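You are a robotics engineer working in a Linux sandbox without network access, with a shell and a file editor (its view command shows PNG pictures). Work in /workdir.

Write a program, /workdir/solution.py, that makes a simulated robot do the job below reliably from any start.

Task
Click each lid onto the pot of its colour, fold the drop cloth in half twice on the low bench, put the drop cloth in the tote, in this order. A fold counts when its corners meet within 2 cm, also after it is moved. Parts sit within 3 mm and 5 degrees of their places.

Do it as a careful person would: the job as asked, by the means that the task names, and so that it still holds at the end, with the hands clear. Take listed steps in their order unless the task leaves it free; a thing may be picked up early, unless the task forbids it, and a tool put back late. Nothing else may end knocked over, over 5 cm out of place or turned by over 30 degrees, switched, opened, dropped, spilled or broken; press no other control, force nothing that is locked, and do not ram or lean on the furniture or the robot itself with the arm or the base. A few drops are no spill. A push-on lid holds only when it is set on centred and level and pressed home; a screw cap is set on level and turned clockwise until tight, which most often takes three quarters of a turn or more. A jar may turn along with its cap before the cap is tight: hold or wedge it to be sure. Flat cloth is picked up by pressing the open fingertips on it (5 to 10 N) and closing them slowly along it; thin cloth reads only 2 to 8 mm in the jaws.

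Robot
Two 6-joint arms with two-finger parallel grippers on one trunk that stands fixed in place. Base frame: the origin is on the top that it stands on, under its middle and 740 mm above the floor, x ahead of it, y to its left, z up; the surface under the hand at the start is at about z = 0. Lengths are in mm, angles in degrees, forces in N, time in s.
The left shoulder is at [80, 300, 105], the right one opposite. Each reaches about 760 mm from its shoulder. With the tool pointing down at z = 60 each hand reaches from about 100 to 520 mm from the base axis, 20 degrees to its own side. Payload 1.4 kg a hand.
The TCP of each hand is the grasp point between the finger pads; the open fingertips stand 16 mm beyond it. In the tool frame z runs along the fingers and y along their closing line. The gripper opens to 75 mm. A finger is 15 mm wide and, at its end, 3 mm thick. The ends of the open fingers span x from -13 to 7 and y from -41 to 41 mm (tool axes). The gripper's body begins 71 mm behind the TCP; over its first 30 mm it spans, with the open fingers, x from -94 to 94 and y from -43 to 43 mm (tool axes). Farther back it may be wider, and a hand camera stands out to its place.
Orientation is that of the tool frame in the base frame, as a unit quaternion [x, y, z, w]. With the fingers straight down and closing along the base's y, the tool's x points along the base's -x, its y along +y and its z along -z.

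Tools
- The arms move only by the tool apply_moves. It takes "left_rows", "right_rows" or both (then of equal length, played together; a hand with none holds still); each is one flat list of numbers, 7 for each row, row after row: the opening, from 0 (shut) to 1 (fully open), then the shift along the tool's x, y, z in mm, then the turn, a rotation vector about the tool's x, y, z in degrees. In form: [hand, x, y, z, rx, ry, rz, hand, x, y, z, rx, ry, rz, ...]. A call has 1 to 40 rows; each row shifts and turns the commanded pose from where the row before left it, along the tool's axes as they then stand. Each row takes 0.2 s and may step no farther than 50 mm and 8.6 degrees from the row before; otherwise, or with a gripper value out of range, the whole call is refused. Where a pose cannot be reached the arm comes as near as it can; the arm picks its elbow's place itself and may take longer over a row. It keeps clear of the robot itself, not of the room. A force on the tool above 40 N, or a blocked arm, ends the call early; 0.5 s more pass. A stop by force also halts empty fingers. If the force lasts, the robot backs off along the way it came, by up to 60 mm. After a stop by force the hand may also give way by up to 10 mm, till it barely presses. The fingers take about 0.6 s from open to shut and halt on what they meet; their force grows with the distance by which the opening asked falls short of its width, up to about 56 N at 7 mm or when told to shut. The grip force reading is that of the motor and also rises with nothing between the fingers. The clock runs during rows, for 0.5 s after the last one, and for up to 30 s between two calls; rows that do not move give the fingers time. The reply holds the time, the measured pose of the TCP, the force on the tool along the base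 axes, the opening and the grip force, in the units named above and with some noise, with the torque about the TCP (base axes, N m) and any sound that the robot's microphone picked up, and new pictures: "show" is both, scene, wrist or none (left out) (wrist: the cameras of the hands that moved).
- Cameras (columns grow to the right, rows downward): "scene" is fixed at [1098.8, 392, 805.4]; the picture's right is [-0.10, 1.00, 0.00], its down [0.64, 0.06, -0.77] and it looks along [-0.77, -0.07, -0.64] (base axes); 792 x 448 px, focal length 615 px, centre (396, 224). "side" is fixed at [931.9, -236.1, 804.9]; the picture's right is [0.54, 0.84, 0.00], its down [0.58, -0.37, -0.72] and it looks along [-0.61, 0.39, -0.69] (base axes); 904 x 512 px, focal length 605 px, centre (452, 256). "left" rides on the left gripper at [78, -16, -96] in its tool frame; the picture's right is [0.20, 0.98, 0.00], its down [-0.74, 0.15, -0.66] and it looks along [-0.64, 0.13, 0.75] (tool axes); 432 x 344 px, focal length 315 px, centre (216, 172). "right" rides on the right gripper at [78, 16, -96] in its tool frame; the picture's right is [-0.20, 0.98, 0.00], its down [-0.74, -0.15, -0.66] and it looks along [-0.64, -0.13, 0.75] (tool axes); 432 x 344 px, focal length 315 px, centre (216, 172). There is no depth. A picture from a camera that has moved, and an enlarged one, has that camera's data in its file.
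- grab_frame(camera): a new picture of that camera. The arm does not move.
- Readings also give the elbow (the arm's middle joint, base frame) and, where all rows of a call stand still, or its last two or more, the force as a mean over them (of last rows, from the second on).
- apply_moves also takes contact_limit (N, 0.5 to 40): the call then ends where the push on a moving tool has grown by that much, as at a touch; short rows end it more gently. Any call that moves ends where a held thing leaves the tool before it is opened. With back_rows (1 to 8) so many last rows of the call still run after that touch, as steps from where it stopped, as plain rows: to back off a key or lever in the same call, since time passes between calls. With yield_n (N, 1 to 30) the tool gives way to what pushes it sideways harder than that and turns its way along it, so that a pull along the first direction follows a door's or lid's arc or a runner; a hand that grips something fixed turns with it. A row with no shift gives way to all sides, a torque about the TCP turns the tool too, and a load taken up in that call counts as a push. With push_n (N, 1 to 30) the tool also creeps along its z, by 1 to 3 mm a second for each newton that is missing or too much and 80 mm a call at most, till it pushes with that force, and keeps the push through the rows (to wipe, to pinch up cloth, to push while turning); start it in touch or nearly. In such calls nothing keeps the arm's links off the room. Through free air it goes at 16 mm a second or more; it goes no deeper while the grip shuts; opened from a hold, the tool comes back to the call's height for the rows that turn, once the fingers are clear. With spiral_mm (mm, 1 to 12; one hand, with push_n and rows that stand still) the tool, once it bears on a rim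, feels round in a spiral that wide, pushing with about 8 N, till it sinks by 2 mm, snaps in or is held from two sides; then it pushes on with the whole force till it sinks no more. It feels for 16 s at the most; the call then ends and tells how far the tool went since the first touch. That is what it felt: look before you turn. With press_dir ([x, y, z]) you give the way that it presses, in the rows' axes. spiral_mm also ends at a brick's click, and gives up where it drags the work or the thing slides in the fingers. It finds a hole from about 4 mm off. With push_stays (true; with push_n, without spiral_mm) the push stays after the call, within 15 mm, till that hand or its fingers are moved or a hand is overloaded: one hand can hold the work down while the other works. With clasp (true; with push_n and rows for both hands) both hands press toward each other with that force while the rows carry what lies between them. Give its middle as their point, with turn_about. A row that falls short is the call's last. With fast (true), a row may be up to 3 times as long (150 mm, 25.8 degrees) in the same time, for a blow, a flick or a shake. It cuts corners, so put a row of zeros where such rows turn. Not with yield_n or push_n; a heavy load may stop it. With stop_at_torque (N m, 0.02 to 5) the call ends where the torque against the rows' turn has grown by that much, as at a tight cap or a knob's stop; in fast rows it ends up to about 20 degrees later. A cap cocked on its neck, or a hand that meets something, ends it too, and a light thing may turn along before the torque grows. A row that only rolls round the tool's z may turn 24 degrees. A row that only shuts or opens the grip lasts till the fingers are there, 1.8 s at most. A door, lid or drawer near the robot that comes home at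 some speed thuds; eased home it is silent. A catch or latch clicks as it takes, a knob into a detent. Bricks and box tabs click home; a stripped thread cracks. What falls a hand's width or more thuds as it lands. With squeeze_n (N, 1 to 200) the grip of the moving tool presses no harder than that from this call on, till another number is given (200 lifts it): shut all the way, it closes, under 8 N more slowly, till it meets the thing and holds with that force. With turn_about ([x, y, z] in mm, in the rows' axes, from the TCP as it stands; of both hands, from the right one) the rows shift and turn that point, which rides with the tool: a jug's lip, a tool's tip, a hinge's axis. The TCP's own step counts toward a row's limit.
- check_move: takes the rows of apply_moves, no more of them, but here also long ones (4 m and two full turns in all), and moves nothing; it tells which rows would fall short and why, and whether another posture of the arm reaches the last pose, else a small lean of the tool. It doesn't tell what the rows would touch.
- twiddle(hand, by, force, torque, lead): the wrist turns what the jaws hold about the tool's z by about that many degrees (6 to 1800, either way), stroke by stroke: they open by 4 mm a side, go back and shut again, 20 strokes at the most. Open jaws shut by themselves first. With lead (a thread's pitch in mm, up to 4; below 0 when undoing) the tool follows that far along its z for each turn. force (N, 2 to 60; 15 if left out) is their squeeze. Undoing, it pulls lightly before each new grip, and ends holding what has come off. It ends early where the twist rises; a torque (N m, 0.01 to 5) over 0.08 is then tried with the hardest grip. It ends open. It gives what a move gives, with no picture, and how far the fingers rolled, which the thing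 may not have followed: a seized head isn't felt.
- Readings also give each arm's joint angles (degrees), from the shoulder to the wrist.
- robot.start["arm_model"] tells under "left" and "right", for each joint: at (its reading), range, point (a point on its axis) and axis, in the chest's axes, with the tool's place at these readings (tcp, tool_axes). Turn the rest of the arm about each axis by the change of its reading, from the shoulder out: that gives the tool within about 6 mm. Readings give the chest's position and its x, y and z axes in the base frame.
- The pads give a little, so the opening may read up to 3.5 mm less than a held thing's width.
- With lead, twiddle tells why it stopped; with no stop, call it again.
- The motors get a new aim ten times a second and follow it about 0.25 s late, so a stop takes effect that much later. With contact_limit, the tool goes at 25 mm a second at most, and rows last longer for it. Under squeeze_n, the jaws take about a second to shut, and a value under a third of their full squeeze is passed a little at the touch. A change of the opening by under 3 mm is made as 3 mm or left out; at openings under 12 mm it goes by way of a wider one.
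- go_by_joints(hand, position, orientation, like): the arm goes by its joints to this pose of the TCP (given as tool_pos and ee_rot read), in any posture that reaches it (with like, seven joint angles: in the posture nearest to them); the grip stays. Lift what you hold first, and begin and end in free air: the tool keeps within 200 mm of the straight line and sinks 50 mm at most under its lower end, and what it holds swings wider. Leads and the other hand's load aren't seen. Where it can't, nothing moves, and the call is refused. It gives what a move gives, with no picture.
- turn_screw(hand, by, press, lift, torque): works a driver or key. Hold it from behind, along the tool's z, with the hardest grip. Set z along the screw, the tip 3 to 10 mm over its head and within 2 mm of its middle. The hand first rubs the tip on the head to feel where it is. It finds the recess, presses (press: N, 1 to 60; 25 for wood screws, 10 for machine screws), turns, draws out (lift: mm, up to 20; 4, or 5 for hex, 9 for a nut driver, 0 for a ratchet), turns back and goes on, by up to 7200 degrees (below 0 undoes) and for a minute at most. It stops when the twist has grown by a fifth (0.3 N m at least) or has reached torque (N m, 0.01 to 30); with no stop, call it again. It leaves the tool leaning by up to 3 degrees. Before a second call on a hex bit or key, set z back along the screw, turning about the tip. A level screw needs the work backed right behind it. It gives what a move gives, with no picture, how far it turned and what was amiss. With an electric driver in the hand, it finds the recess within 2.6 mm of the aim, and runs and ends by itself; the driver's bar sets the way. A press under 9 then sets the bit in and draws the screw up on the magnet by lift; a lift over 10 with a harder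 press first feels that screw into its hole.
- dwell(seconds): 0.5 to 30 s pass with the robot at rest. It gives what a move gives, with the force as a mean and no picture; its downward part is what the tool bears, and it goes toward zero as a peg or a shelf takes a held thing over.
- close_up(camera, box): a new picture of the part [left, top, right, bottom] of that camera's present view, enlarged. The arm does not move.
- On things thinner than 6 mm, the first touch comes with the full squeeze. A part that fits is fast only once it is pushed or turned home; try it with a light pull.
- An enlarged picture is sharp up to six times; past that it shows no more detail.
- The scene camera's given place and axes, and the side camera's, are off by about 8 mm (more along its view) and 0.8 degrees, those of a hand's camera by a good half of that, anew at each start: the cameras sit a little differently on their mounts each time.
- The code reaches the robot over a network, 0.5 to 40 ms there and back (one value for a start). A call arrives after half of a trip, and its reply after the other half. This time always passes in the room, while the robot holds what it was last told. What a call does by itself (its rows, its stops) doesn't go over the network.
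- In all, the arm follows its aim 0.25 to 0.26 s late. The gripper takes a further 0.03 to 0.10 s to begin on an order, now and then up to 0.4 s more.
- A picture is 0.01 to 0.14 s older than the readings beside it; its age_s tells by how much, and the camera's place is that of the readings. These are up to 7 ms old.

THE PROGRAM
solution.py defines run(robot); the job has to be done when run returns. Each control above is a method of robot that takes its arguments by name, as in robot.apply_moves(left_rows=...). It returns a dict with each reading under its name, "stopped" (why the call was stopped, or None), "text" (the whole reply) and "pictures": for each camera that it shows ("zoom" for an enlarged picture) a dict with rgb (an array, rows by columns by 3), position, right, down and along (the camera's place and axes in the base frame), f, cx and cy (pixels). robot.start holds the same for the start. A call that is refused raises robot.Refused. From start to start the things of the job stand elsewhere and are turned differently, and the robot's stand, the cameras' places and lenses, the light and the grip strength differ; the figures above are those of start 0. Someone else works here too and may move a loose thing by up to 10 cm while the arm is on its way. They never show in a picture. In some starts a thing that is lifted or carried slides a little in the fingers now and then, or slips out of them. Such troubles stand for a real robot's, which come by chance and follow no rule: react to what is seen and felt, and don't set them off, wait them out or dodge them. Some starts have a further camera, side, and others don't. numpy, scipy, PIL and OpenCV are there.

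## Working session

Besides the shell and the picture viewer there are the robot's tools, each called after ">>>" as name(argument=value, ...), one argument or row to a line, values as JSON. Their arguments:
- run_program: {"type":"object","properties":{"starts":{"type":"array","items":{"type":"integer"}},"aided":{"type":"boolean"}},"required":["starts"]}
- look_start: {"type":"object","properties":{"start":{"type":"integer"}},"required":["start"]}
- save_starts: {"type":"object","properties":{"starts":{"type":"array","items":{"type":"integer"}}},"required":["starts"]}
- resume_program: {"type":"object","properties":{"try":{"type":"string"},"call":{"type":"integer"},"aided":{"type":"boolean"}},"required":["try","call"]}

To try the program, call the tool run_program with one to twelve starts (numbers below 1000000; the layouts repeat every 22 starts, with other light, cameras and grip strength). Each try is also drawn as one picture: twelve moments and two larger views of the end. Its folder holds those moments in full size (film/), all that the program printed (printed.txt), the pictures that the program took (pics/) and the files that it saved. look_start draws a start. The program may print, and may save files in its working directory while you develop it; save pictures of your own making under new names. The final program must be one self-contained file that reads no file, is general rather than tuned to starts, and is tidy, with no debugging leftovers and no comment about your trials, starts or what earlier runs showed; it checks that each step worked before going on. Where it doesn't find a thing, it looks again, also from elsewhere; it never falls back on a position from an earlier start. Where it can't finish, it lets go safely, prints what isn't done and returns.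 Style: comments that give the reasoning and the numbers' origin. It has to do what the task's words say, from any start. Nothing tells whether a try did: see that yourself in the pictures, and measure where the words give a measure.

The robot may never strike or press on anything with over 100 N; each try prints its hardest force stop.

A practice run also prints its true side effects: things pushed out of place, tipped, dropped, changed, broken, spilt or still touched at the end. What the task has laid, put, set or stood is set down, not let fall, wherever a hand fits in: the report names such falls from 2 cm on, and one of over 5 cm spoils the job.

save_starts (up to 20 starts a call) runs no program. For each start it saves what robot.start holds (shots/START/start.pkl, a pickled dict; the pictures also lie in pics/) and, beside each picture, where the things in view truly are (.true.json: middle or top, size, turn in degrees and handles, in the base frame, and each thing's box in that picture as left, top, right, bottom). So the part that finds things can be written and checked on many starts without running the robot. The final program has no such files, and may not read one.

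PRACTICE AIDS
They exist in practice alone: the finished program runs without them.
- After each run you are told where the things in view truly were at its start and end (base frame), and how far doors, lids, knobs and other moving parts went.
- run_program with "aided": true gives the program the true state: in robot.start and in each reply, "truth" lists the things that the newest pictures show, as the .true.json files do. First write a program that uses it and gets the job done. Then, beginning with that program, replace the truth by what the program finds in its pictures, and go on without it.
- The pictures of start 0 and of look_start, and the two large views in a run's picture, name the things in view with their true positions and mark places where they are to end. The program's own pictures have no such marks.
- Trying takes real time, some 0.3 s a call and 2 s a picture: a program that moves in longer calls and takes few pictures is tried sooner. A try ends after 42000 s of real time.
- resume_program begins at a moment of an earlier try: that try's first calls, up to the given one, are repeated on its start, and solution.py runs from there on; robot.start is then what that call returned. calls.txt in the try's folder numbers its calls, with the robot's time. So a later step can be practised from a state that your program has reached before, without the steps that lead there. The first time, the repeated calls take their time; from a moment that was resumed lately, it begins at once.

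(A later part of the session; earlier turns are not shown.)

```bash
cd /workdir; cat src/i_fold.py
```

```text
# ----------------------------------------------------------------------------
# Folding: the cloth hangs by one edge, its lower half is dragged onto the bench,
# and the hands come back over it to the lower edge.
# ----------------------------------------------------------------------------

HALF_LONG = LENGTH / 2 - 4  # the bend takes up a little
# A hanging edge digs in and rolls under, unless it is dragged for about 100 mm while it barely
# bears on the bench. The hands' way for that: ahead of where the edge comes to lie, and up from
# where it just touches.
DRAG_WAY = ((-85, 8), (115, -52))
# Round the second fold the outer layer needs about 16 mm more than the inner one. So the first
# fold sets the inner one off to the near side, and the two pairs of corners share that.
OFFSET = 12.0
# For the second fold the hands lift the far side and so drag the near one toward them, to about
# this far from where the far side lay. There the far hand reaches it.
DRAGGED = 190.0
# The hands' stops, as ahead, in from the side's ends, up and the share of their turn: from where
# the far side lay, and then from the near one. The arc keeps the cloth taut, or it would crease
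# short of its middle. The side itself stays slack, or its hem would stay flopped over.
SIDE_WAY = ((35, 30, 45, 0), (0, 30, 110, 0.1), (-30, 30, 190, 0.25))
ARC_OVER = ((-155, 30, 150, 0.45), (-105, 30, 125, 0.65))
ARC_DOWN = ((-80, 30, 98, 0.85), (-58, 28, 64, 1), (-42, 22, 40, 1))
ARC_END = ((-26, 17, 22, 1), (-26, 3, 14, 1))
# The corners have to meet within 20 mm, of which the stack's height takes some.
GAP_ALLOWED = 17.0
PATIENCE = 1700.0  # s on the robot's clock, after which the cloth gets no new attempt


def outline_fits(charts, frames, pairs):
    """For each frame, how many of these pairs of places show cloth and wood, in this order."""
    # 1 is cloth, -1 wood, 0 unseen.
    evidence = np.clip(sum(2 * chart.cloth - chart.seen for chart in charts), -1, 1)
    return sum(np.maximum(np.minimum(charts[0].at(evidence, frames(*inner)),
                                     -charts[0].at(evidence, frames(*outer))), 0)
               for inner, outer in pairs)


def fit_edge(charts, frame, width):
    """The frame near this one whose open edge and sides part cloth from wood best, or None."""
    ahead, across, skew = grid(np.arange(-100, 171, 5), np.arange(-70, 71, 5), np.arange(-32, 33, 2) * DEG)
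    frames = Frames(frame(ahead, width / 2 + across), frame.yaw + skew, frame.side)
    frames.origin = frames(0, -width / 2)
    if not charts:
        return None
    pairs = [((7, at), (-7, at)) for at in np.linspace(10, width - 10, 20)]
    pairs += [((at, side + way), (at, side - way)) for at in np.linspace(10, 100, 7)
              for side, way in ((0, 7), (width, -7))]
    fits = outline_fits(charts, frames, pairs)
    fits -= np.abs(across) / 60  # with no side in view, the cloth is where it was meant to be
    near = fits > fits.max() - 1
    note('fit', fits.max(), near.sum(), frames.origin[near].mean(0), frames.origin[near].std(0), frames.yaw[near].mean() / DEG)
    if fits.max() < 8:
        return None
    return Frames(frames.origin[near].mean(0), frames.yaw[near].mean(), frame.side)


class Folder(Spreader):
    doubts = 0  # how often a stack's top corner did not show

    # A frame's origin is the far hand's corner of an edge; the rest of the cloth lies ahead.

    def inward(self, arm, frame):
        """The bisector of the edge's corner on this arm's side."""
        return frame.yaw + (1 if arm is self.far else -1) * frame.side * np.pi / 4

    def corner_of(self, arm, frame, width):
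        return Corner(frame(0, width * (arm is self.near)), self.inward(arm, frame))

    def frame_of(self, corners):
        """The frame whose edge runs between these two corners, and that edge's length."""
        far, near, side = corners[self.far].place, corners[self.near].place, self.near.side
        return Frames(at_height(far, 0), heading(near - far) - side * np.pi / 2, side), norm(near - far)

    def side_of(self, frame):
        """The frame of the far side of the cloth that is folded once."""
        return Frames(frame(HALF_LONG), frame.yaw + frame.side * np.pi / 2, frame.side)

    def fence(self, arm, frame, span):
        """The way from this hand to the other one on an edge."""
        return frame(0, span if arm is self.far else -span) - frame(0)

    def strain_at_corner(self, arm, frames, width, pinch, **options):
        corner = self.corner_of(arm, frames, width)
        return self.strain_at_bench(arm, pinch.place(corner), corner.inward + pinch.yaw, spread=15,
                                    opening=pinch.opening, alone=True, **options)[0]

    def strain_at_edge(self, frames):
        return sum(self.strain_at_corner(arm, frames, WIDTH, nip(1, frames.side), both_ways=True,
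                                         fence=self.fence(arm, frames, SHORT)) for arm in self.arms)

    def strain_at_end(self, frames):
        """At the end of the second fold the far arm is stretched and its wrist wound up, and the
        near arm is cramped."""
        side = self.side_of(frames)
        far, near = ((side(DRAGGED - 17, across) - arm.base)[..., :2]
                     for arm, across in ((self.far, 17), (self.near, HALF_LONG - 17)))
        roll = np.abs(wrap(heading(far) - frames.yaw + frames.side * np.pi / 4)) / DEG
        return (shortfall(-norm(far), -600, -750) / 8 + shortfall(norm(near), 260, 195) / 8
                + shortfall(-roll, -100, -150) / 4)

    def strain_of_both_folds(self, frames):
        side = self.side_of(frames)
        return self.strain_at_edge(frames) + self.strain_at_end(frames) + sum(
            self.strain_at_corner(arm, side, HALF_LONG, nip(2, -side.side)) for arm in self.arms)

    def plan_fold(self):
        """The frame in which the cloth's lower edge is to lie."""
        def lying(f):
            # No finger comes to the fold's near end, so that may lie right at the bench's edge.
            rooms = [np.min([self.room(f(ahead, share * WIDTH), 45 * share) for share in np.linspace(0, 1, 4)], 0)
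                     for ahead in (DRAG_WAY[0][0], -10, LENGTH / 4, LENGTH / 2)]
            return self.strain_at_end(f) + shortfall(rooms[0], 30, -5) / 5 + sum(
                shortfall(room, 50, 12) / 5 + shortfall(room, 25, 12) for room in rooms[1:])

        def holding(f):
            # If it must be, a hand begins its drag a little late.
            return sum(self.strain_aloft(arm, f(0.54 * LONG, across, 0.45 * LONG))
                       + np.minimum(*(self.strain_aloft(arm, f(DRAG_WAY[0][0] + late, across, LONG - 20)) + late / 2
                                      for late in (0, 30)))
                       for arm, across in ((self.far, 22), (self.near, WIDTH - 22)))

        def folding(f):
            return sum(self.strain_of_both_folds(Frames(f(ahead), f.yaw, f.side))
                       for ahead in (-10, 15)) / 2 - self.strain_at_end(f)

        return cheapest(self.frames(np.arange(-45, 46, 5), 10), lying, holding, folding)

    def carry_edge(self, frame, width, span, stops, sags=(0, 0), **options):
        """Takes the held edge through these places (ahead, up); each hand lower by its sag."""
        ways = {arm: [frame(ahead, (width + side * span) / 2, up - sag) for ahead, up in stops]
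                for arm, side, sag in zip((self.far, self.near), (-1, 1), sags)}
        self.carry(ways, **options)

    def look_back(self, arm, frame, width):
        """The hand turns about its fingertips till its camera sees the lower edge."""
        yaw, lean, swing = grid(np.arange(60, 151, 10), np.arange(-30, 46, 10), np.arange(-45, 46, 10))
        inward = np.sign(self.inward(arm, frame) - frame.yaw)
        tools = tool_axes(frame.yaw + inward * yaw * DEG, lean * DEG, swing * DEG)
        q, mount = arm.for_tip(arm.tip, tools), self.mounts[arm]
        edge = frame(*grid(np.array([-40, 20, 80]), np.linspace(-30, width + 30, 9)))
        seen = (edge - arm.tip) @ tools @ mount.tool.T + mount.tcp + mount.tool @ TIP
        # The shut fingers hide a wedge below their tips.
        across, down = np.moveaxis(mount.pixel(seen) - mount.pixel(mount.tcp + mount.tool @ TIP), -1, 0)
        share = (mount.shows(seen, 8) & (np.abs(across) > 0.6 * down + 15)).mean(1)
        cost = (30 * (1 - share) + yaw / 30 + np.hypot(lean, swing) / 20
                + shortfall(arm.room_in_joints(q) / DEG, 12, 5)
                + shortfall(self.gap_between(arm, q), 40, 20) / 4)
        best = cost.argmin()
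        note('look back', arm.name, cost[best], share[best], yaw[best], lean[best], swing[best])
        if np.isfinite(cost[best]) and share[best] > 0.15:
            _, axes = pose_line(arm.pose, (arm.pose[0], tools[best]))
            path = arm.for_tip(arm.tip, axes)
            self.follow({arm: path if arm.room_in_joints(path).min() > 0 else joint_line(arm.q, q[best])})
            return self.hand_shot(arm)
        return None

    def lay_lower_half(self, frame, width, span, hang, sags, wishes):
        """Gives the frame in which the lower edge has come to lie, if it shows."""
        (back, high), (ahead, low) = DRAG_WAY
        self.carry_edge(frame, width, span, [(back, hang + 30)], sags, wishes=wishes, speed=180,
                        rest=2, ease=GENTLY)
        see(self, 'hang')
        self.carry_edge(frame, width, span, [(back + 3, hang + high), (ahead, hang + low),
                                             (0.55 * hang, 0.5 * hang)], sags, speed=130)
        shots = [self.look_back(arm, frame, width) for arm in (self.far, self.near)]
        charts = [self.chart(shot, frame(50, width / 2), width / 2 + 130, 2.5) for shot in shots if shot]
        see(self, 'half')
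        return fit_edge(charts, frame, width)

    def left_behind(self, arm, corner):
        """Raises a pinch, inward so that it draws at nothing, and looks whether a lower layer
        still lies there."""
        inward = along(corner.inward)
        self.carry({arm: [arm.tip + 30 * UP + 45 * inward]}, speed=80)
        chart = self.chart(self.hand_shot(arm), corner.place, 70, 1.0)
        offsets, eye = chart.places - corner.place, chart.shot.place
        wedge = offsets @ inward > np.abs(offsets @ np.cross(UP, inward)) - 8
        # The held tips stick out of the jaws by up to 25 mm. Lines of sight beyond that are clear.
        passing = chart.places + (eye - chart.places) * arm.tip[2] / eye[2]
        wedge &= (passing - arm.tip) @ inward < -28
        note('behind', chart.cloth[wedge].sum(), 'of', chart.seen[wedge].sum())
        return chart.cloth[wedge].sum() > 100

    def take_stack(self, arm, corner, pinch, layered=False, **options):
        """Pinches all the layers at a corner that lies about there. Gives the corner as seen.
        Several layers read over 2 mm in the jaws."""
        for _ in range(5):
            tool, chart = self.approach(arm, corner, pinch, **options)
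            seen = chart.stack(corner, 40)
            if not seen:
                self.set_jaws({arm: JAW})
                shot = self.look_at(arm, corner.place, corner.inward, self.drapes(50))
                corner = shot and self.chart(shot, corner.place, 170).stack(corner, 105) or corner
            elif norm(seen.place - corner.place) > 25:
                corner = seen
            elif self.close_on(arm, seen, pinch, tool):
                if not layered or arm.opening > 2 and not self.left_behind(arm, seen):
                    return seen
                self.set_down_on({arm: seen})
                corner = seen
        raise Trouble("a corner of the cloth is not to be had")

    def find_lower_corners(self, frame, width, span):
        """The hands creep back toward the lower edge till their cameras have its corners."""
        found = {}
        for ahead, up in ((60, 50), (35, 30), (15, 25)):
            self.carry_edge(frame, width, span, [(ahead, up)], speed=80)
            for arm in self.arms:
                expected = self.corner_of(arm, frame, width)
                corner = self.chart(self.hand_shot(arm), expected.place, 90, 0.75).stack(expected, 45)
                note('lower', arm.name, expected.place, corner)
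                if corner and corner.hemmed:
                    found[arm] = corner
            if len(found) == 2:
                break
        return found

    def span_of(self, width):
        """The hands' distance when they hold an edge of this width."""
        return width - sum(arm.hold.inset[0] for arm in self.arms)

    def double_over(self, frame, width, strain, both_ways=False):
        """Brings the held edge over the lower one. Gives that one's corners, if they lie flat
        and where the strain of what follows is low."""
        arms, span, hang = (self.far, self.near), self.span_of(width), LONG - 11
        wishes = {arm: self.plan_touch(arm, frame(25, (width + side * span) / 2),
                                       self.inward(arm, frame) + arm.hold.yaw, alone=True, both_ways=both_ways,
                                       fence=self.fence(arm, frame, span))
                  for arm, side in zip(arms, (-1, 1))}
        aimed, missed, least = frame, [], strain(frame)[0]
        sags = np.zeros(2)  # how much lower each hand must go
        for attempt in range(7):
            if self.near.tip[2] < 300:
                self.carry_edge(aimed, width, span - 15, [(60, 120), (130, 0.75 * hang), (20, hang + 30)],
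                                wishes=wishes, speed=180)
            laid = self.lay_lower_half(aimed, width, span, hang, sags, wishes) or frame
            if max(norm(laid(0, at) - frame(0, at)) for at in (0, width)) < 50 + 10 * attempt:
                # Held cloth hangs straight down, so the hands must stay lower than they are
                # ahead, or the bend rolls too far.
                over = Frames(laid(0, OFFSET), laid.yaw, laid.side)
                self.carry_edge(over, width, span, [(0.5 * hang, 0.45 * hang), (0.3 * hang, 0.26 * hang)],
                                speed=130)
                lower = self.find_lower_corners(over, width, span)
                missed += [arm for arm in arms if arm not in lower]
                if max(map(missed.count, arms)) > 3:
                    break
                if len(lower) == 2:
                    laid = self.frame_of(lower)[0]
                    note('strain', strain(laid)[0], 'planned', least)
                    if strain(laid)[0] < least + 10 * (1 + attempt):
                        return lower
            # A side that hangs short touches late, and so lands too far ahead.
            ahead, across = np.transpose([frame.measure(laid(0, at)) - [0, at] for at in (0, width)])
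            note('laid', ahead, across, 'sags', sags)
            # It lands 2 mm farther back for each mm of sag, and a tilt swings it sideways.
            change = np.clip(sags + 0.45 * ahead, -45, 85) - sags
            sags = sags + change
            aimed = Frames(aimed(0, -across.mean() - 1.5 * (change[0] - change[1])), frame.yaw, frame.side)
        # A hold that is twisted after all folds its side of the cloth over.
        max(arms, key=missed.count).hold.fit = False
        return None

    def change_ends(self, lower):
        """The hands put their worn holds down and nip the lower corners. Gives their distance."""
        frame, width = self.frame_of(lower)
        self.carry_edge(frame, width, self.span_of(width), [(130, 80), (145, 30)], speed=130)
        self.let_go(self.arms, 45)
        see(self, 'put')
        self.pat(lower)
        taken = {arm: self.take_stack(arm, lower[arm], nip(1, frame.side), spread=15, both_ways=True,
                                      fence=self.fence(arm, frame, width - 20))
                 for arm in (self.far, self.near)}
        for arm in self.arms:
            arm.hold.neat = arm.hold.fit = True
        see(self, 'nipped')
        return self.frame_of(taken)[1]

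    def set_down_on(self, lower, shift=0.0):
        """Lets the held corners go onto these, which the last of the way may draw along."""
        def tips(up):
            return {arm: c.place + turn(2, c.inward) @ arm.hold.inset + shift + up * UP
                    for arm, c in lower.items()}

        self.carry({arm: [tip] for arm, tip in tips(18).items()}, speed=50, rest=1)
        for arm, corner in lower.items():
            lower[arm] = self.chart(self.hand_shot(arm), corner.place, 80, 0.75).stack(corner, 22) or corner
            see(self, 'near', arm, lower[arm], False)
        self.carry({arm: [tip] for arm, tip in tips(9).items()}, speed=50, rest=1)
        for arm, tip in tips(7).items():
            self.settle(arm, tip, 2, 3)
            note('placed', arm.name, arm.tip - tip, 'yaw off', wrap(yaw_of(arm.pose[1]) - lower[arm].inward - arm.hold.yaw) / DEG, 'inset', arm.hold.inset, 'lower', lower[arm], 'clear', self.clearance(arm, arm.q, touch=30))
            see(self, 'placed', arm, lower[arm])
        see(self, 'placed')
        self.let_go(list(lower), 45)

    def pat(self, corners):
        """A pinch leaves its corner curled up. The hands stroke it outward and down."""
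        def move(speed, *stops):
            self.carry({arm: [c.place + inset * along(c.inward) + up * UP for inset, up in stops]
                        for arm, c in corners.items()}, speed=speed, rest=1)

        self.set_jaws({arm: 14 for arm in corners}, 2)
        move(90, (46, 40), (44, 19))
        move(40, (20, 10), (14, 3))
        for arm in corners:
            self.bear(arm, -6 * UP)
            note('pat', arm.name, (arm.tip - corners[arm].place) @ turn(2, corners[arm].inward), self.reply[arm.name + '_force'])
            self.bear(arm, 0 * UP, 2)
        move(90, (12, 20), (12, 45))
        self.set_jaws({arm: 45 for arm in corners})

    # -- checking the corners ---------------------------------------------------

    def measure_stack(self, arm, corner, layers):
        """A stack's corner as seen from above, with its top layer's if that shows."""
        self.set_jaws({arm: JAW})
        for distance, reach in ((220, 45), (340, 110), (220, 45)):
            shot = self.look_at(arm, corner.place + 20 * along(corner.inward), corner.inward,
                                self.drapes(35), distance)
            seen = shot and self.chart(shot, corner.place, reach + 80).stack(corner, reach)
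            corner = seen or corner
            if seen and distance < 300:
                shot = self.enlarge(shot, box_corners(corner.place + 35 * along(corner.inward), [70, 70, 5]))
                chart = self.chart(shot, corner.place, 110, 0.5, layers * LAYER - 1)
                corner = chart.stack(corner, 15) or corner
                corner.top = chart.top_corner(corner)
                see(self, 'measured %s' % (None if corner.top is None else corner.top @ turn(2, corner.inward)), arm, corner, False)
                break
        return corner

    def check_stack(self, arm, corner, layers, allowed):
        """A top corner that seems short may only be curled up, so it is stroked flat and
        measured again."""
        corner = self.measure_stack(arm, corner, layers)
        if corner.gap > allowed:
            with suppress(Trouble):
                arm.wish = self.approach(arm, corner, scoop(20), **ANY_SCOOP)[0]
                self.pat({arm: corner})
                corner = self.measure_stack(arm, corner, layers)
        # A top corner that does not show is likely turned over, unless the pictures never show it.
        self.doubts += corner.top is None
        if corner.gap > allowed and (corner.top is not None or self.doubts <= 3):
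            self.begin_anew("the cloth's corners do not meet")
        return corner

    def begin_anew(self, why):
        """Gives up an attempt that has gone badly, if there is time for some more."""
        if self.reply["clock"] < 0.7 * PATIENCE:
            raise Trouble(why)

    def fold_once(self):
        """Gives the two pairs of open corners."""
        if self.stowed:
            self.take_out()
        frame = self.plan_fold()
        for _ in range(3):
            self.take_short_edge()
            save(self, 'short')
            lower = self.double_over(frame, WIDTH, self.strain_at_edge, both_ways=True)
            if lower:
                width = self.change_ends(lower)
                save(self, 'nipped', width=width, frame=frame)
                lower = self.double_over(frame, width, self.strain_of_both_folds)
            if lower:
                break
        else:
            raise Trouble("the cloth's lower edge does not lie flat")
        self.set_down_on(lower, frame(0, OFFSET) - frame(0))
        see(self, 'folded')
        self.pat(lower)
        see(self, 'patted')
        self.carry({arm: [at_height(arm.tip, 110)] for arm in self.arms})
        self.among(self.drapes(50), lambda: self.park(lower[self.far].place[None], [self.far]))
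        for arm in (self.near, self.far):
            lower[arm] = self.check_stack(self.near, lower[arm], 2, 22)
        save(self, 'once', lower=lower)
        return lower

    # -- the second fold ------------------------------------------------------

    def upright(self, arm, tip, yaw, last, beside=None, fence=None):
        """The posture for the fingertips at this place and about this yaw that tilts the hand
        least, and keeps off the other arm's posture or behind a fence."""
        off, tilt, way = grid(np.arange(-45, 46, 15), np.arange(0, 61, 6), np.arange(0, 360, 20))
        tools = (from_rotvec(np.cross(along(way * DEG), UP) * tilt[:, None] * DEG)
                 @ tool_axes(yaw + off * DEG))
        # Out of reach, the hand stays short of the place.
        for short in (0, 15, 30, 45, 60):
            q = arm.for_tip(tip - short * unit(at_height(tip - arm.base, 0)), tools)
            cost = (np.abs(off) / 5 + tilt / 8 + shortfall(arm.room_in_joints(q) / DEG, 14, 5) / 2
                    + np.nan_to_num(norm(q - last)) / (30 * DEG))
            if fence is not None:
                cost += shortfall(norm(fence) - self.bulge(arm, tools, fence, 10), 90, 40) / 8
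            good = np.isfinite(cost)
            q, cost = q[good], cost[good]
            if good.any():
                cost += shortfall(self.clearance(arm, q, 30, touch=30), 20, 5) / 3
                if beside is not None:
                    cost += shortfall(self.gap_between(arm, q, beside), 35, 5) / 3
            if np.isfinite(cost).any():
                return q[cost.argmin()]
        raise Trouble(f"the {arm.name} hand finds no room over the cloth")

    def turn_over(self, side, stops, speed=100):
        """Takes the held side through its stops: the far and the near hand's places, and how much
        of the turn is done. A nip stays untwisted if its hand makes a quarter turn on the way."""
        far, near = self.far, self.near
        postures = {arm: [arm.q] for arm in (far, near)}
        for far_tip, near_tip, turned in stops:
            yaws = {arm: self.inward(arm, side) + 2 * turned * (side.yaw - self.inward(arm, side))
                    - side.side * np.pi / 2 for arm in postures}
            postures[far].append(self.upright(far, far_tip, yaws[far], postures[far][-1],
                                              fence=near_tip - far_tip))
            postures[near].append(self.upright(near, near_tip, yaws[near], postures[near][-1],
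                                               beside=postures[far][-1]))
        paths = {arm: through(postures[arm], 10) for arm in postures}
        note('turn', stops[-1], 'gap', self.gap_between(far, paths[far], paths[near]).min(), [np.arccos(-a.forward(paths[a][9::10])[1][:, 2, 2]) / DEG for a in paths])
        if not self.follow(paths, speed, rest=1):
            raise Trouble(f"the cloth was not carried through: {self.stop}")

    def turn_side(self, side, stops):
        """The same for stops that are given from the side's frame."""
        self.turn_over(side, [(side(ahead, inset, up), side(ahead, HALF_LONG - inset, up), turned)
                              for ahead, inset, up, turned in stops])

    def take_side(self, side, top):
        """Nips the far side's two corners: the open ones first, since the other pinch draws at
        the cloth and could part them. Gives the side's frame as seen."""
        far, near, pinch = self.far, self.near, nip(2, -side.side)
        corners = {arm: self.corner_of(arm, side, HALF_LONG) for arm in self.arms}
        between = nip(2, -side.side, 0 if top is None else 0.6 * top)
        corners[near] = self.take_stack(near, corners[near], between, layered=True, spread=15)
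        place = pinch.place(corners[far])
        tool = self.plan_touch(far, place, corners[far].inward + pinch.yaw, spread=15,
                               opening=pinch.opening, alone=True)
        aside = self.upright(near, near.tip, yaw_of(near.pose[1]), near.q,
                             beside=far.for_tip(place + 20 * UP, tool))
        self.follow({near: joint_line(near.q, aside)}, 80)
        corners[far] = self.take_stack(far, corners[far], pinch, spread=15)
        side, width = self.frame_of(corners)
        return Frames(side(0, (width - HALF_LONG) / 2), side.yaw, side.side)

    def find_stacks(self, side):
        """The hands creep down their arc while their cameras find the lower side's corners."""
        edge, found = Frames(side(DRAGGED), side.yaw + np.pi, -side.side), {}
        for stop in ARC_DOWN:
            self.turn_side(Frames(edge.origin, side.yaw, side.side), [stop])
            for arm in self.arms:
                expected = self.corner_of(arm, edge, HALF_LONG)
                seen = self.chart(self.hand_shot(arm), expected.place, 110, 1.0).stack(expected, 45)
                if seen:
                    found[arm] = seen
            if found:
                edge.origin = edge.origin + np.mean([
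                    corner.place - self.corner_of(arm, edge, HALF_LONG).place for arm, corner in found.items()], 0)
            see(self, 'creep')
        return {arm: found.get(arm) or self.corner_of(arm, edge, HALF_LONG) for arm in self.arms}

    def fold_again(self, lower):
        side = self.take_side(self.side_of(self.frame_of(lower)[0]), lower[self.far].top)
        see(self, 'side')
        self.turn_side(side, SIDE_WAY)
        see(self, 'dragged')
        self.turn_side(Frames(side(DRAGGED), side.yaw, side.side), ARC_OVER)
        return self.end_fold(side)

    def end_fold(self, side):
        far, near = self.far, self.near
        lower = self.find_stacks(side)
        # The open corners matter most, so the hands go by them.
        edge, width = self.frame_of(lower)
        edge.origin = edge(0, width - HALF_LONG)
        self.turn_side(edge, ARC_END)
        ahead, inset, up, _ = ARC_END[-1]
        tips = {far: edge(ahead, inset, up - 2), near: edge(ahead, HALF_LONG - inset, up - 2)}
        for arm, tip in tips.items():
            self.settle(arm, tip, 2, 3)
            note('placed', arm.name, arm.tip - tip, 'yaw off', wrap(yaw_of(arm.pose[1]) - lower[arm].inward) / DEG, 'level', np.arcsin(arm.pose[1][2, 1]) / DEG)
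        see(self, 'placed')
        self.lift_off(self.arms)
        see(self, 'folded')
        self.pat({near: lower[near]})
        self.carry({arm: [at_height(arm.tip, 110)] for arm in self.arms})
        self.among(self.drapes(50), lambda: self.park(lower[far].place[None], [far]))
        see(self, 'squared')
        lower[near] = self.check_stack(near, lower[near], 4, GAP_ALLOWED)
        save(self, 'twice', lower=lower)
        return lower

    def lift_off(self, arms):
        """Opens the jaws just enough for the cloth to drop out, and draws the hands straight up."""
        self.set_jaws({arm: 20 for arm in arms}, 2)
        for arm in arms:
            arm.hold = None
            arm.wish = arm.pose[1]
        self.carry({arm: [arm.tip + 45 * UP] for arm in arms}, speed=80)
        self.set_jaws({arm: 45 for arm in arms})
```

```bash
cd /workdir; sed -n '/def plan_flap/,$p' bak/src_085/h_spread.py
```

```text
    def plan_flap(self, taker, holds, inward):
        """The origin is where the corner comes to lie; inward is its bisector in the frame."""
        def lying(f):
            clear = sum(shortfall(self.room(f(*at)), wanted, least) for at, wanted, least in (
                ((-90, 0), 40, 5), ((0, 0), 90, 45), ((80, -70), 40, -10), ((80, 70), 40, -10)))
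            # Where it hangs at first, the cloth has to keep off the trunk and the arms' feet.
            line = np.linspace(*(across for across, _ in holds.values()), 3)
            return (clear + sum(shortfall(f(FLAP_WAY[0][0], at)[:, 0], 190, 110)
                                + shortfall(self.from_front(f(200, at)), 50, -np.inf) / 4 for at in line)) / 8

        def holding(f):
            return sum(self.strain_aloft(arm, f(ahead, across, max(up + rise, 50)))
                       for arm, (across, up) in holds.items() for ahead, rise in FLAP_WAY
                       ) + shortfall(-norm(f(0) - at_height(taker.base, 0)), -460, -580) / 12

        def taking(f):
            return sum(self.strain_at_bench(taker, f(*at), f.yaw + f.side * inward + np.pi / 2, 15, True, 41)[0]
                       for at in ((-30, 0), (45, 40), (45, -40))) / 3

        return cheapest(self.frames(np.arange(-40, 41, 10)), lying, holding, taking)

    def way_to_rest(self, arm, frame, across):
        """Lays the hand's end of the cloth down beyond the flap, if need be on pots or tote."""
        ahead, share, up = grid(np.arange(120, 301, 20), [1, 0.85, 0.7, 0.55], [50, 105, 140])
        places = frame(ahead, share * across, up)
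        cost = (self.strain_aloft(arm, places) + up / 30 + 10 * (1 - share)
                + np.abs(ahead - 110 - 0.5 * arm.tip[2]) / 25
                + shortfall(self.from_front(places), 60, -np.inf) / 8
                + np.where(up < 100, shortfall(self.room(places), 60, 30) / 8, 0))
        place = places[cost.argmin()]
        high = max(place[2], min(arm.tip[2], 105))
        stops = [at_height(place, high), place]
        return [at_height(arm.tip, high), *stops] if arm.tip[2] < high - 20 else stops

    def regrip(self, taker, holds, inward, wanted):
        """Drags a hanging corner onto the bench, where it lies flat; one hand lets go and takes
        it. holds: how far across and up from that corner each hand is."""
        frame = self.plan_flap(taker, holds, inward)
        (back, high), (ahead, low) = FLAP_WAY
        above = np.clip(ALOFT - max(up for _, up in holds.values()), high, high + 50)
        self.carry({arm: [frame(back, across, up + above)] for arm, (across, up) in holds.items()},
                   speed=200, rest=2, ease=GENTLY)
        see(self, 'hang')
        self.carry({arm: [frame(back + 1, across, up + high), frame(ahead, across, max(up + low, 50))]
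                    for arm, (across, up) in holds.items()}, speed=170)
        self.carry({arm: self.way_to_rest(arm, frame, across) for arm, (across, _) in holds.items()
                    if arm is taker or arm.tip[2] > 230})
        see(self, 'flaps')
        self.let_go([taker])
        toward = np.sign(holds[taker][0] - holds[self.other(taker)][0])
        places = [frame(-25), frame(80, -70 * toward), frame(0, 110 * toward), frame(-90, -50 * toward),
                  frame(60, 210 * toward)]
        corner = self.take_corner(taker, places, lambda corner: wanted(corner, frame))
        if not corner:
            raise Trouble("no corner of the cloth lies flat")
        note('landed', (corner.place - frame(0)) @ turn(2, frame.yaw), wanted(corner, frame))
        return wanted(corner, frame)

    def take_flap(self, taker, span, edge):
        """One hand takes the corner that a short edge joins to the other hand's. That edge hangs
        at right angles to a held long edge, else at the angle that the span leaves it. Raising
        the taker lifts the other corners off the bench, and brings the far hand nearer."""
        keeper, way = self.other(taker), 1 if taker is self.near else -1
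        if edge and span < LONG + 10:
            angle, tilt, length = 90 * DEG, 20 * DEG, SHORT - 11
        else:
            angle = np.arccos(np.clip(SHORT / (span + 30), SHORT / DIAGONAL, 0.77))
            tilt, length = (8 if taker is self.near else 20) * DEG, SHORT - 25  # a round ridge
        holds = {keeper: length * np.array([-way * np.cos(angle - tilt), np.sin(angle - tilt)])}
        holds[taker] = holds[keeper] + max(span - 25, 230) * np.array([way * np.cos(tilt), np.sin(tilt)])
        self.regrip(taker, holds, way * (angle - tilt - 45 * DEG), lambda corner, frame: (
            norm(corner.place - taker.dropped) > 110 and norm(corner.place - keeper.tip) < SHORT + 25))

    def take_lower_corner(self, taker, span):
        """A fit hand changes to the corner at the end of its long edge. Laid down, that one shows
        its other face, so the new hold is fit as well, and diagonal to the other hand's."""
        way, fit = 1 if taker is self.far else -1, taker.hold.fit
        holds = {taker: (0, LONG - 11), self.other(taker): (way * max(span - 15, 230), LONG - 11)}
        meant = self.regrip(taker, holds, way * 45 * DEG,
                            lambda corner, frame: norm(corner.place - frame(20)) < 130)
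        taker.hold.fit = fit and meant

    def take_short_edge(self):
        """From the cloth as it lies or is held to its hanging untwisted by a short edge. A hand
        that takes a short edge's other end is fit by that; the hand that waits is not changed."""
        far, near = self.far, self.near
        if not (far.hold or near.hold):
            self.take_any_end()
            see(self, 'end')
        least, fresh = 250, None
        if not (far.hold and near.hold):
            least = np.clip(self.take_tail(near if near.hold else far) - 130, 230, 450)
            see(self, 'tail %d' % least)
        for _ in range(7):
            span = self.stretch(least)
            short = span < SHORT + 50
            if short and fresh:
                fresh.hold.fit = True
            see(self, 'span %d' % span)
            fit = [arm for arm in (near, far) if arm.hold.fit]
            if short and len(fit) == 2:
                return
            if short:
                self.take_lower_corner(fit[0] if fit else near, span)
                fresh = None
            else:
                edge, fresh = fresh is not None, far if near.hold.fit else near
                self.take_flap(fresh, span, edge)
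            least = np.clip(norm(near.tip - far.tip) - 50, 250, 420)
        raise Trouble("the cloth does not open out")
```

```bash
cd /workdir; cat src/b_motion.py
```

```text
# ----------------------------------------------------------------------------
# Moving the arms
# ----------------------------------------------------------------------------

ROW_SHIFT, ROW_TURN = 49.0, 8.4 * DEG  # just under what apply_moves allows


def joint_line(q0, q1):
    steps = int(np.abs(q1 - q0).max() / (1.5 * DEG)) + 2
    return np.linspace(q0, q1, steps)


def pose_line(pose0, pose1, steps=None):
    """Places and tool axes on the straight way between two poses."""
    (p0, r0), (p1, r1) = pose0, pose1
    rotvec = to_rotvec(r0.T @ r1)
    steps = steps or int(max(norm(p1 - p0) / 5, norm(rotvec) / (1.5 * DEG))) + 2
    t = np.linspace(0, 1, steps)[:, None]
    return p0 + (p1 - p0) * t, r0 @ from_rotvec(rotvec * t)


def box_distance(points, centre, yaw, half):
    local = np.abs((points - centre) @ turn(2, yaw)) - half
    return norm(np.maximum(local, 0)) + np.minimum(local.max(-1), 0)


def post_distance(points, centre, radius, top):
    """Distance to an upright cylinder that stands on the bench."""
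    out = norm(points[..., :2] - centre[:2]) - radius
    up = points[..., 2] - top
    return np.hypot(np.maximum(out, 0), np.maximum(up, 0)) + np.minimum(np.maximum(out, up), 0)


class Mover:
    """Plays paths of true joint angles, and knows what the arms may run into."""

    def __init__(self, robot):
        self.robot = robot
        self.reply = robot.start
        self.left, self.right = Arm("left", robot.start), Arm("right", robot.start)
        self.arms = (self.left, self.right)
        self.things = []  # each has a method distance(points)
        self.sounds = ""
        self.stop = None  # why the last move was cut short

    def other(self, arm):
        return self.right if arm is self.left else self.left

    # -- clearance ------------------------------------------------------------

    def clearance(self, arm, q, opening=None, ignore=(), touch=0.0):
        """The arm's least gap to the things, the bench and the robot's fixed parts. The
        fingertips' gap to the bench counts as wider by touch."""
        q = np.nan_to_num(q)
        centres, radii = arm.bulk(q, opening)
        gap = centres[..., 2] + touch * (radii < 6)
        for thing in self.things:
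            if thing not in ignore:
                gap = np.minimum(gap, thing.distance(centres))
        # The trunk is a post on a foot. A higher bench with bottles stands behind it. The
        # radii include the 25 mm or so by which check_move keeps off the robot's own parts.
        origin = np.zeros(3)
        gap = np.minimum(gap, post_distance(centres, origin, 85, 115))
        gap = np.minimum(gap, post_distance(centres, origin, 50, 1500))
        gap = np.minimum(gap, centres[..., 0] + 140)
        gap = np.minimum(gap, post_distance(centres, self.other(arm).base, 75, 170))
        own = post_distance(centres[..., LINK_SPHERES:, :], arm.base, 78, 170)
        upper = norm(centres[..., LINK_SPHERES:, None, :] - centres[..., None, 1:4, :])
        own = np.minimum(own, upper.min(-1) - 62)
        # The two spheres at the shoulder never leave the arm's own foot.
        return np.minimum((gap - radii)[..., 2:].min(-1), (own - radii[LINK_SPHERES:]).min(-1))

    def gap_between(self, arm, q, q_other=None):
        """The least gap between this arm at q and the other one."""
        other = self.other(arm)
        a, ra = arm.bulk(np.nan_to_num(q))
        b, rb = other.bulk(other.q if q_other is None else np.nan_to_num(q_other))
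        outer = np.flatnonzero((ra > 8) | (ra < 2))  # the fingers' middles add nothing here
        gaps = [(norm(a[..., [k], :] - b[..., outer, :]) - rb[outer]).min(-1) - ra[k] for k in outer]
        return np.min(gaps, 0) - 30  # the robot refuses to bring its arms nearer

    def is_free(self, arm, q, gap=15.0, **options):
        q = np.asarray(q)
        free = np.atleast_1d(arm.room_in_joints(q) > 2.5 * DEG)
        q = np.atleast_2d(q)
        if free.any():
            free[free] = self.clearance(arm, q[free], **options) > gap
        if free.any():
            free[free] = self.gap_between(arm, q[free]) > 15
        return free

    # -- playing rows ---------------------------------------------------------

    def send(self, aims, grips=None, **options):
        """Takes each arm's aims, one a row. False if the robot stopped on the way."""
        count = len(next(iter(aims.values())))
        poses = {arm: arm.forward(np.vstack([arm.aim, aims[arm]])) for arm in aims}
        rows = {arm: [] for arm in aims}
        stride = 3 if options.get("fast") else 1
        for k in range(count):
            steps = {arm: (p[k + 1] - p[k], to_rotvec(r[k].T @ r[k + 1]))
                     for arm, (p, r) in poses.items()}
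            parts = int(max(max(norm(shift) / ROW_SHIFT, norm(rotvec) / ROW_TURN)
                            for shift, rotvec in steps.values()) / stride) + 1
            for arm, (shift, rotvec) in steps.items():
                if grips and arm in grips:
                    arm.grip = float(np.clip(grips[arm][k], 0, 1))
                for i in range(parts):
                    axes = poses[arm][1][k] @ from_rotvec(rotvec * i / parts)
                    rows[arm].append([arm.grip, *(shift @ axes / parts), *(rotvec / parts / DEG)])
        for first in range(0, len(next(iter(rows.values()))), 40):
            try:
                self.take(self.robot.apply_moves(**options, **{
                    arm.name + "_rows": np.round(rows[arm][first:first + 40], 4).ravel().tolist()
                    for arm in rows}))
                short = "out of reach" in self.reply["text"]
                self.stop = self.reply["stopped"] or ("out of reach" if short else None)
            except self.robot.Refused as refusal:
                self.stop = str(refusal)
                note('refused', refusal)
            if self.stop:
                for arm in aims:
                    self.reset_aim(arm)
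                return False
        for arm in aims:
            arm.aim = np.array(aims[arm][-1])
        return True

    def reset_aim(self, arm):
        """After a stop the robot's own aim is unknown. Going to where the hand is sets it."""
        try:
            self.take(self.robot.go_by_joints(
                hand=arm.name, position=self.reply[arm.name + "_tool_pos"],
                orientation=self.reply[arm.name + "_ee_rot"]))
        except self.robot.Refused:
            pass
        arm.aim, arm.lead = arm.reading.copy(), np.zeros(6)
        arm.push, arm.wound = np.zeros(3), np.zeros(6)

    def take(self, reply):
        self.reply = reply
        self.sounds += " ".join(line for line in reply["text"].split("\n") if "heard" in line)
        for arm in self.arms:
            arm.read(reply)

    def follow(self, paths, speed=180.0, rest=0, ease=(2, 3)):
        """Plays paths of true joint angles (of equal length) together, at this speed of
        the TCP in mm/s, easing in and out over so many rows."""
        cost = 0
        for arm, path in paths.items():
            if arm.room_in_joints(path).min() < min(arm.room_in_joints(arm.q), 0) - 0.5 * DEG:
                raise Trouble(f"the {arm.name} arm cannot reach")
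            place, tool = arm.forward(path)
            angle = norm(to_rotvec(np.swapaxes(tool[:-1], 1, 2) @ tool[1:]))
            angle = np.maximum(angle, np.abs(np.diff(path, axis=0)).max(1) / 1.5)
            cost = np.maximum(cost, np.maximum(norm(np.diff(place, axis=0)) / (0.2 * speed),
                                               angle / (DEG * np.clip(speed / 25, 3, 7.5))))
        cost = np.r_[0, np.cumsum(cost + 1e-9)]
        rows = np.arange(1, int(cost[-1] + sum(ease) / 2) + 1)
        pace = np.minimum(1, np.minimum(rows / ease[0], rows[::-1] / ease[1]))
        marks = np.cumsum(pace) / pace.sum() * cost[-1]
        marks = np.r_[marks, [marks[-1]] * rest]
        return self.send({arm: self.aims_for(arm, np.stack([np.interp(marks, cost, j) for j in path.T], 1))
                          for arm, path in paths.items()})

    @staticmethod
    def aims_for(arm, path):
        """The motors' aims for these true joint angles. Each joint's leads by its friction."""
        wanted = arm.read_angles(path)
        trail = arm.friction(wanted)
        trail[:, 0] += BACKLASH
        now = arm.reading - [arm.slack, 0, 0, 0, 0, 0]
        # What friction and pressing do not explain of the present lag is sag; it holds nearby.
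        sag = np.clip(arm.aim - arm.reading - arm.lead - arm.wound, -1.5 * DEG, 1.5 * DEG)
        leads = []
        for step, most in zip(np.diff(np.vstack([now, wanted]), axis=0), trail):
            # The lead builds up over the first half degree of a joint's travel.
            arm.lead = np.clip(arm.lead + 4 * step, -most, most)
            arm.slack = np.clip(arm.slack + 4 * step[0], -BACKLASH, BACKLASH)
            leads.append(arm.lead)
        fade = np.exp(-norm(wanted - now) / (40 * DEG))[:, None]
        arm.wound = arm.winding(path[-1])
        return np.clip(wanted + leads + sag * fade + arm.winding(path), arm.low, arm.high)

    def wait(self, arm, rows=2):
        return self.send({arm: [arm.aim] * rows})

    def set_jaws(self, openings, rows=1):
        """Brings the jaws of these arms to these widths in so many rows."""
        grips = {arm: np.linspace(arm.grip, width / JAW, rows + 1)[1:]
                 for arm, width in openings.items()}
        return self.send({arm: [arm.aim] * rows for arm in openings}, grips)

    def straight(self, arm, place, tool=None, speed=120.0, rest=0):
        pose = arm.pose
        line = pose_line(pose, (place, pose[1] if tool is None else tool))
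        return self.follow({arm: arm.inverse(*line)}, speed, rest)

    def nudge(self, arm, shift):
        """A small, exact shift of the fingertips by the three big joints. A joint that turns
        back must first wind its spring through the friction; that is done in parts, so that
        it does not overshoot."""
        step = np.linalg.solve(arm.jacobian(arm.q, arm.tip)[:, :3], shift)
        step[np.abs(step) < 0.04 * DEG] = 0
        way, most = np.sign(step), arm.friction(arm.q)[:3] + [BACKLASH, 0, 0]
        wound = way * arm.lead[:3] / most
        lead = np.where(way == 0, arm.lead[:3], way * most * np.clip(wound + 0.25, 0.25, 1))
        start, before = arm.aim, arm.reading
        aim = start + np.r_[0.9 * step + lead - arm.lead[:3], 0, 0, 0]
        played = self.send({arm: [start + (aim - start) * t for t in (0.5, 0.85, 1, 1)]})
        moved = (arm.reading - before)[:3]
        slack = np.clip(arm.slack + moved[0], -BACKLASH, BACKLASH)
        moved[0] -= slack - arm.slack
        arm.slack = slack
        arm.lead[:3] = np.where(way * moved > 0.05 * DEG, way * most,
                                np.clip(lead + 0.9 * step, -most, most))
        return played

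    def settle(self, arm, tip, tolerance=1.5, tries=4):
        for _ in range(tries):
            error = tip - arm.tip
            pushing = norm(self.reply[arm.name + "_force"]) > 12
            if norm(error) < tolerance or pushing or not self.nudge(arm, error):
                break

    def bear(self, arm, force, rows=3):
        """Winds the joints' springs so that the fingertips push with just this force. A
        plain shift of the soft arm into the work would also drag it sideways."""
        rest, arm.push = arm.aim - arm.wound, force
        arm.wound = arm.winding(arm.q)
        return self.send({arm: np.linspace(arm.aim, rest + arm.wound, rows + 1)[1:]})

    # -- free travel ----------------------------------------------------------

    def among(self, cloth, move):
        """Makes a free move that also keeps off the cloth."""
        things, self.things = self.things, self.things + cloth
        try:
            return move()
        finally:
            self.things = things

    def route(self, arm, goal):
        """A clear path to the goal: the straight one in the joints, or over postures
        with the hand raised and drawn in."""
        start = arm.q
        if arm.room_in_joints(goal) < 0:
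            return None

        def wide_enough(gaps, way):
            """25 mm, or near an end of the way as much as is there."""
            ends = np.minimum(gaps[0] + 0.1 * way, max(gaps[-1], 4) + 0.1 * (way[-1] - way))
            return np.all(gaps > np.minimum(25, ends - 4))

        def raised(q, shoulder, elbow):
            pitch = min(-8 * DEG, q[1:4].sum() - (shoulder + elbow) * DEG)
            return np.r_[q[0], shoulder * DEG, elbow * DEG, pitch, 0.5 * q[4], q[5]]

        def lifted(q, by):
            return q - np.array([0, by, by, -by / 2, 0, 0]) * DEG

        options = [[]]
        for by in (6, 12, 20):
            options += [[lifted((start + goal) / 2, by)], [lifted(start, by), lifted(goal, by)]]
        for posture in ((0, -15), (-20, 0), (-35, 15)):
            high = [raised(start, *posture), raised(goal, *posture)]
            options += [high, [lifted(start, 8), *high, lifted(goal, 8)]]
        for vias in options:
            stops = [start, *(np.clip(via, *arm.ends(6 * DEG)) for via in vias), goal]
            path = np.vstack([joint_line(a, b) for a, b in zip(stops, stops[1:])])
            way = np.r_[0, np.cumsum(norm(np.diff(arm.forward(path)[0], axis=0)))]
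            if (wide_enough(self.clearance(arm, path), way)
                    and wide_enough(self.gap_between(arm, path), way)):
                return path
        return None

    def travel(self, arm, goal, speed=240.0, rest=0):
        for _ in range(2):
            path = self.route(arm, goal)
            if path is None:
                raise Trouble(f"no clear way for the {arm.name} arm")
            if self.follow({arm: path}, speed, rest):
                return
        raise Trouble(f"the {arm.name} arm was stopped: {self.stop}")

    def slide(self, arm, place, shift, force, swings=(0,), ignore=(), cloth=()):
        """The fingertips press on what lies there and slide it. False if they cannot get there."""
        yaw, lean, swing = grid(np.arange(0, 360, 10), np.arange(-10, 41, 5), swings)
        tips = np.linspace(place, place + shift, 9)
        tools = tool_axes(yaw * DEG, lean * DEG, swing * DEG)[:, None]
        low, high = (arm.for_tip(tips + up * UP, tools) for up in (0, 40))
        room = np.minimum(arm.room_in_joints(low), arm.room_in_joints(high)).min(1)
        cost = shortfall(room / DEG, 20, 4) / 2 + np.hypot(lean, swing) / 4
        order = np.argsort(cost)[:300]
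        cost = cost[order] + shortfall(self.clearance(arm, low[order], None, ignore, 30).min(1), 35, 8) / 3
        best = order[cost.argmin()]
        note('slide', shift, 'cost', cost.min(), yaw[best], lean[best], swing[best])
        if np.isinf(cost.min()):
            return False
        self.among(list(cloth), lambda: self.travel(arm, high[best, 0]))
        self.follow({arm: joint_line(arm.q, low[best, 0])}, 60, rest=1)
        self.bear(arm, force * (0.3 * unit(shift) - UP))  # with that the bench holds back
        self.follow({arm: low[best]}, 100, rest=1)
        note('slid', arm.tip - tips[-1], self.reply[arm.name + '_force'])
        self.bear(arm, 0 * UP, 2)
        self.dip(arm, -50)
        return True
```

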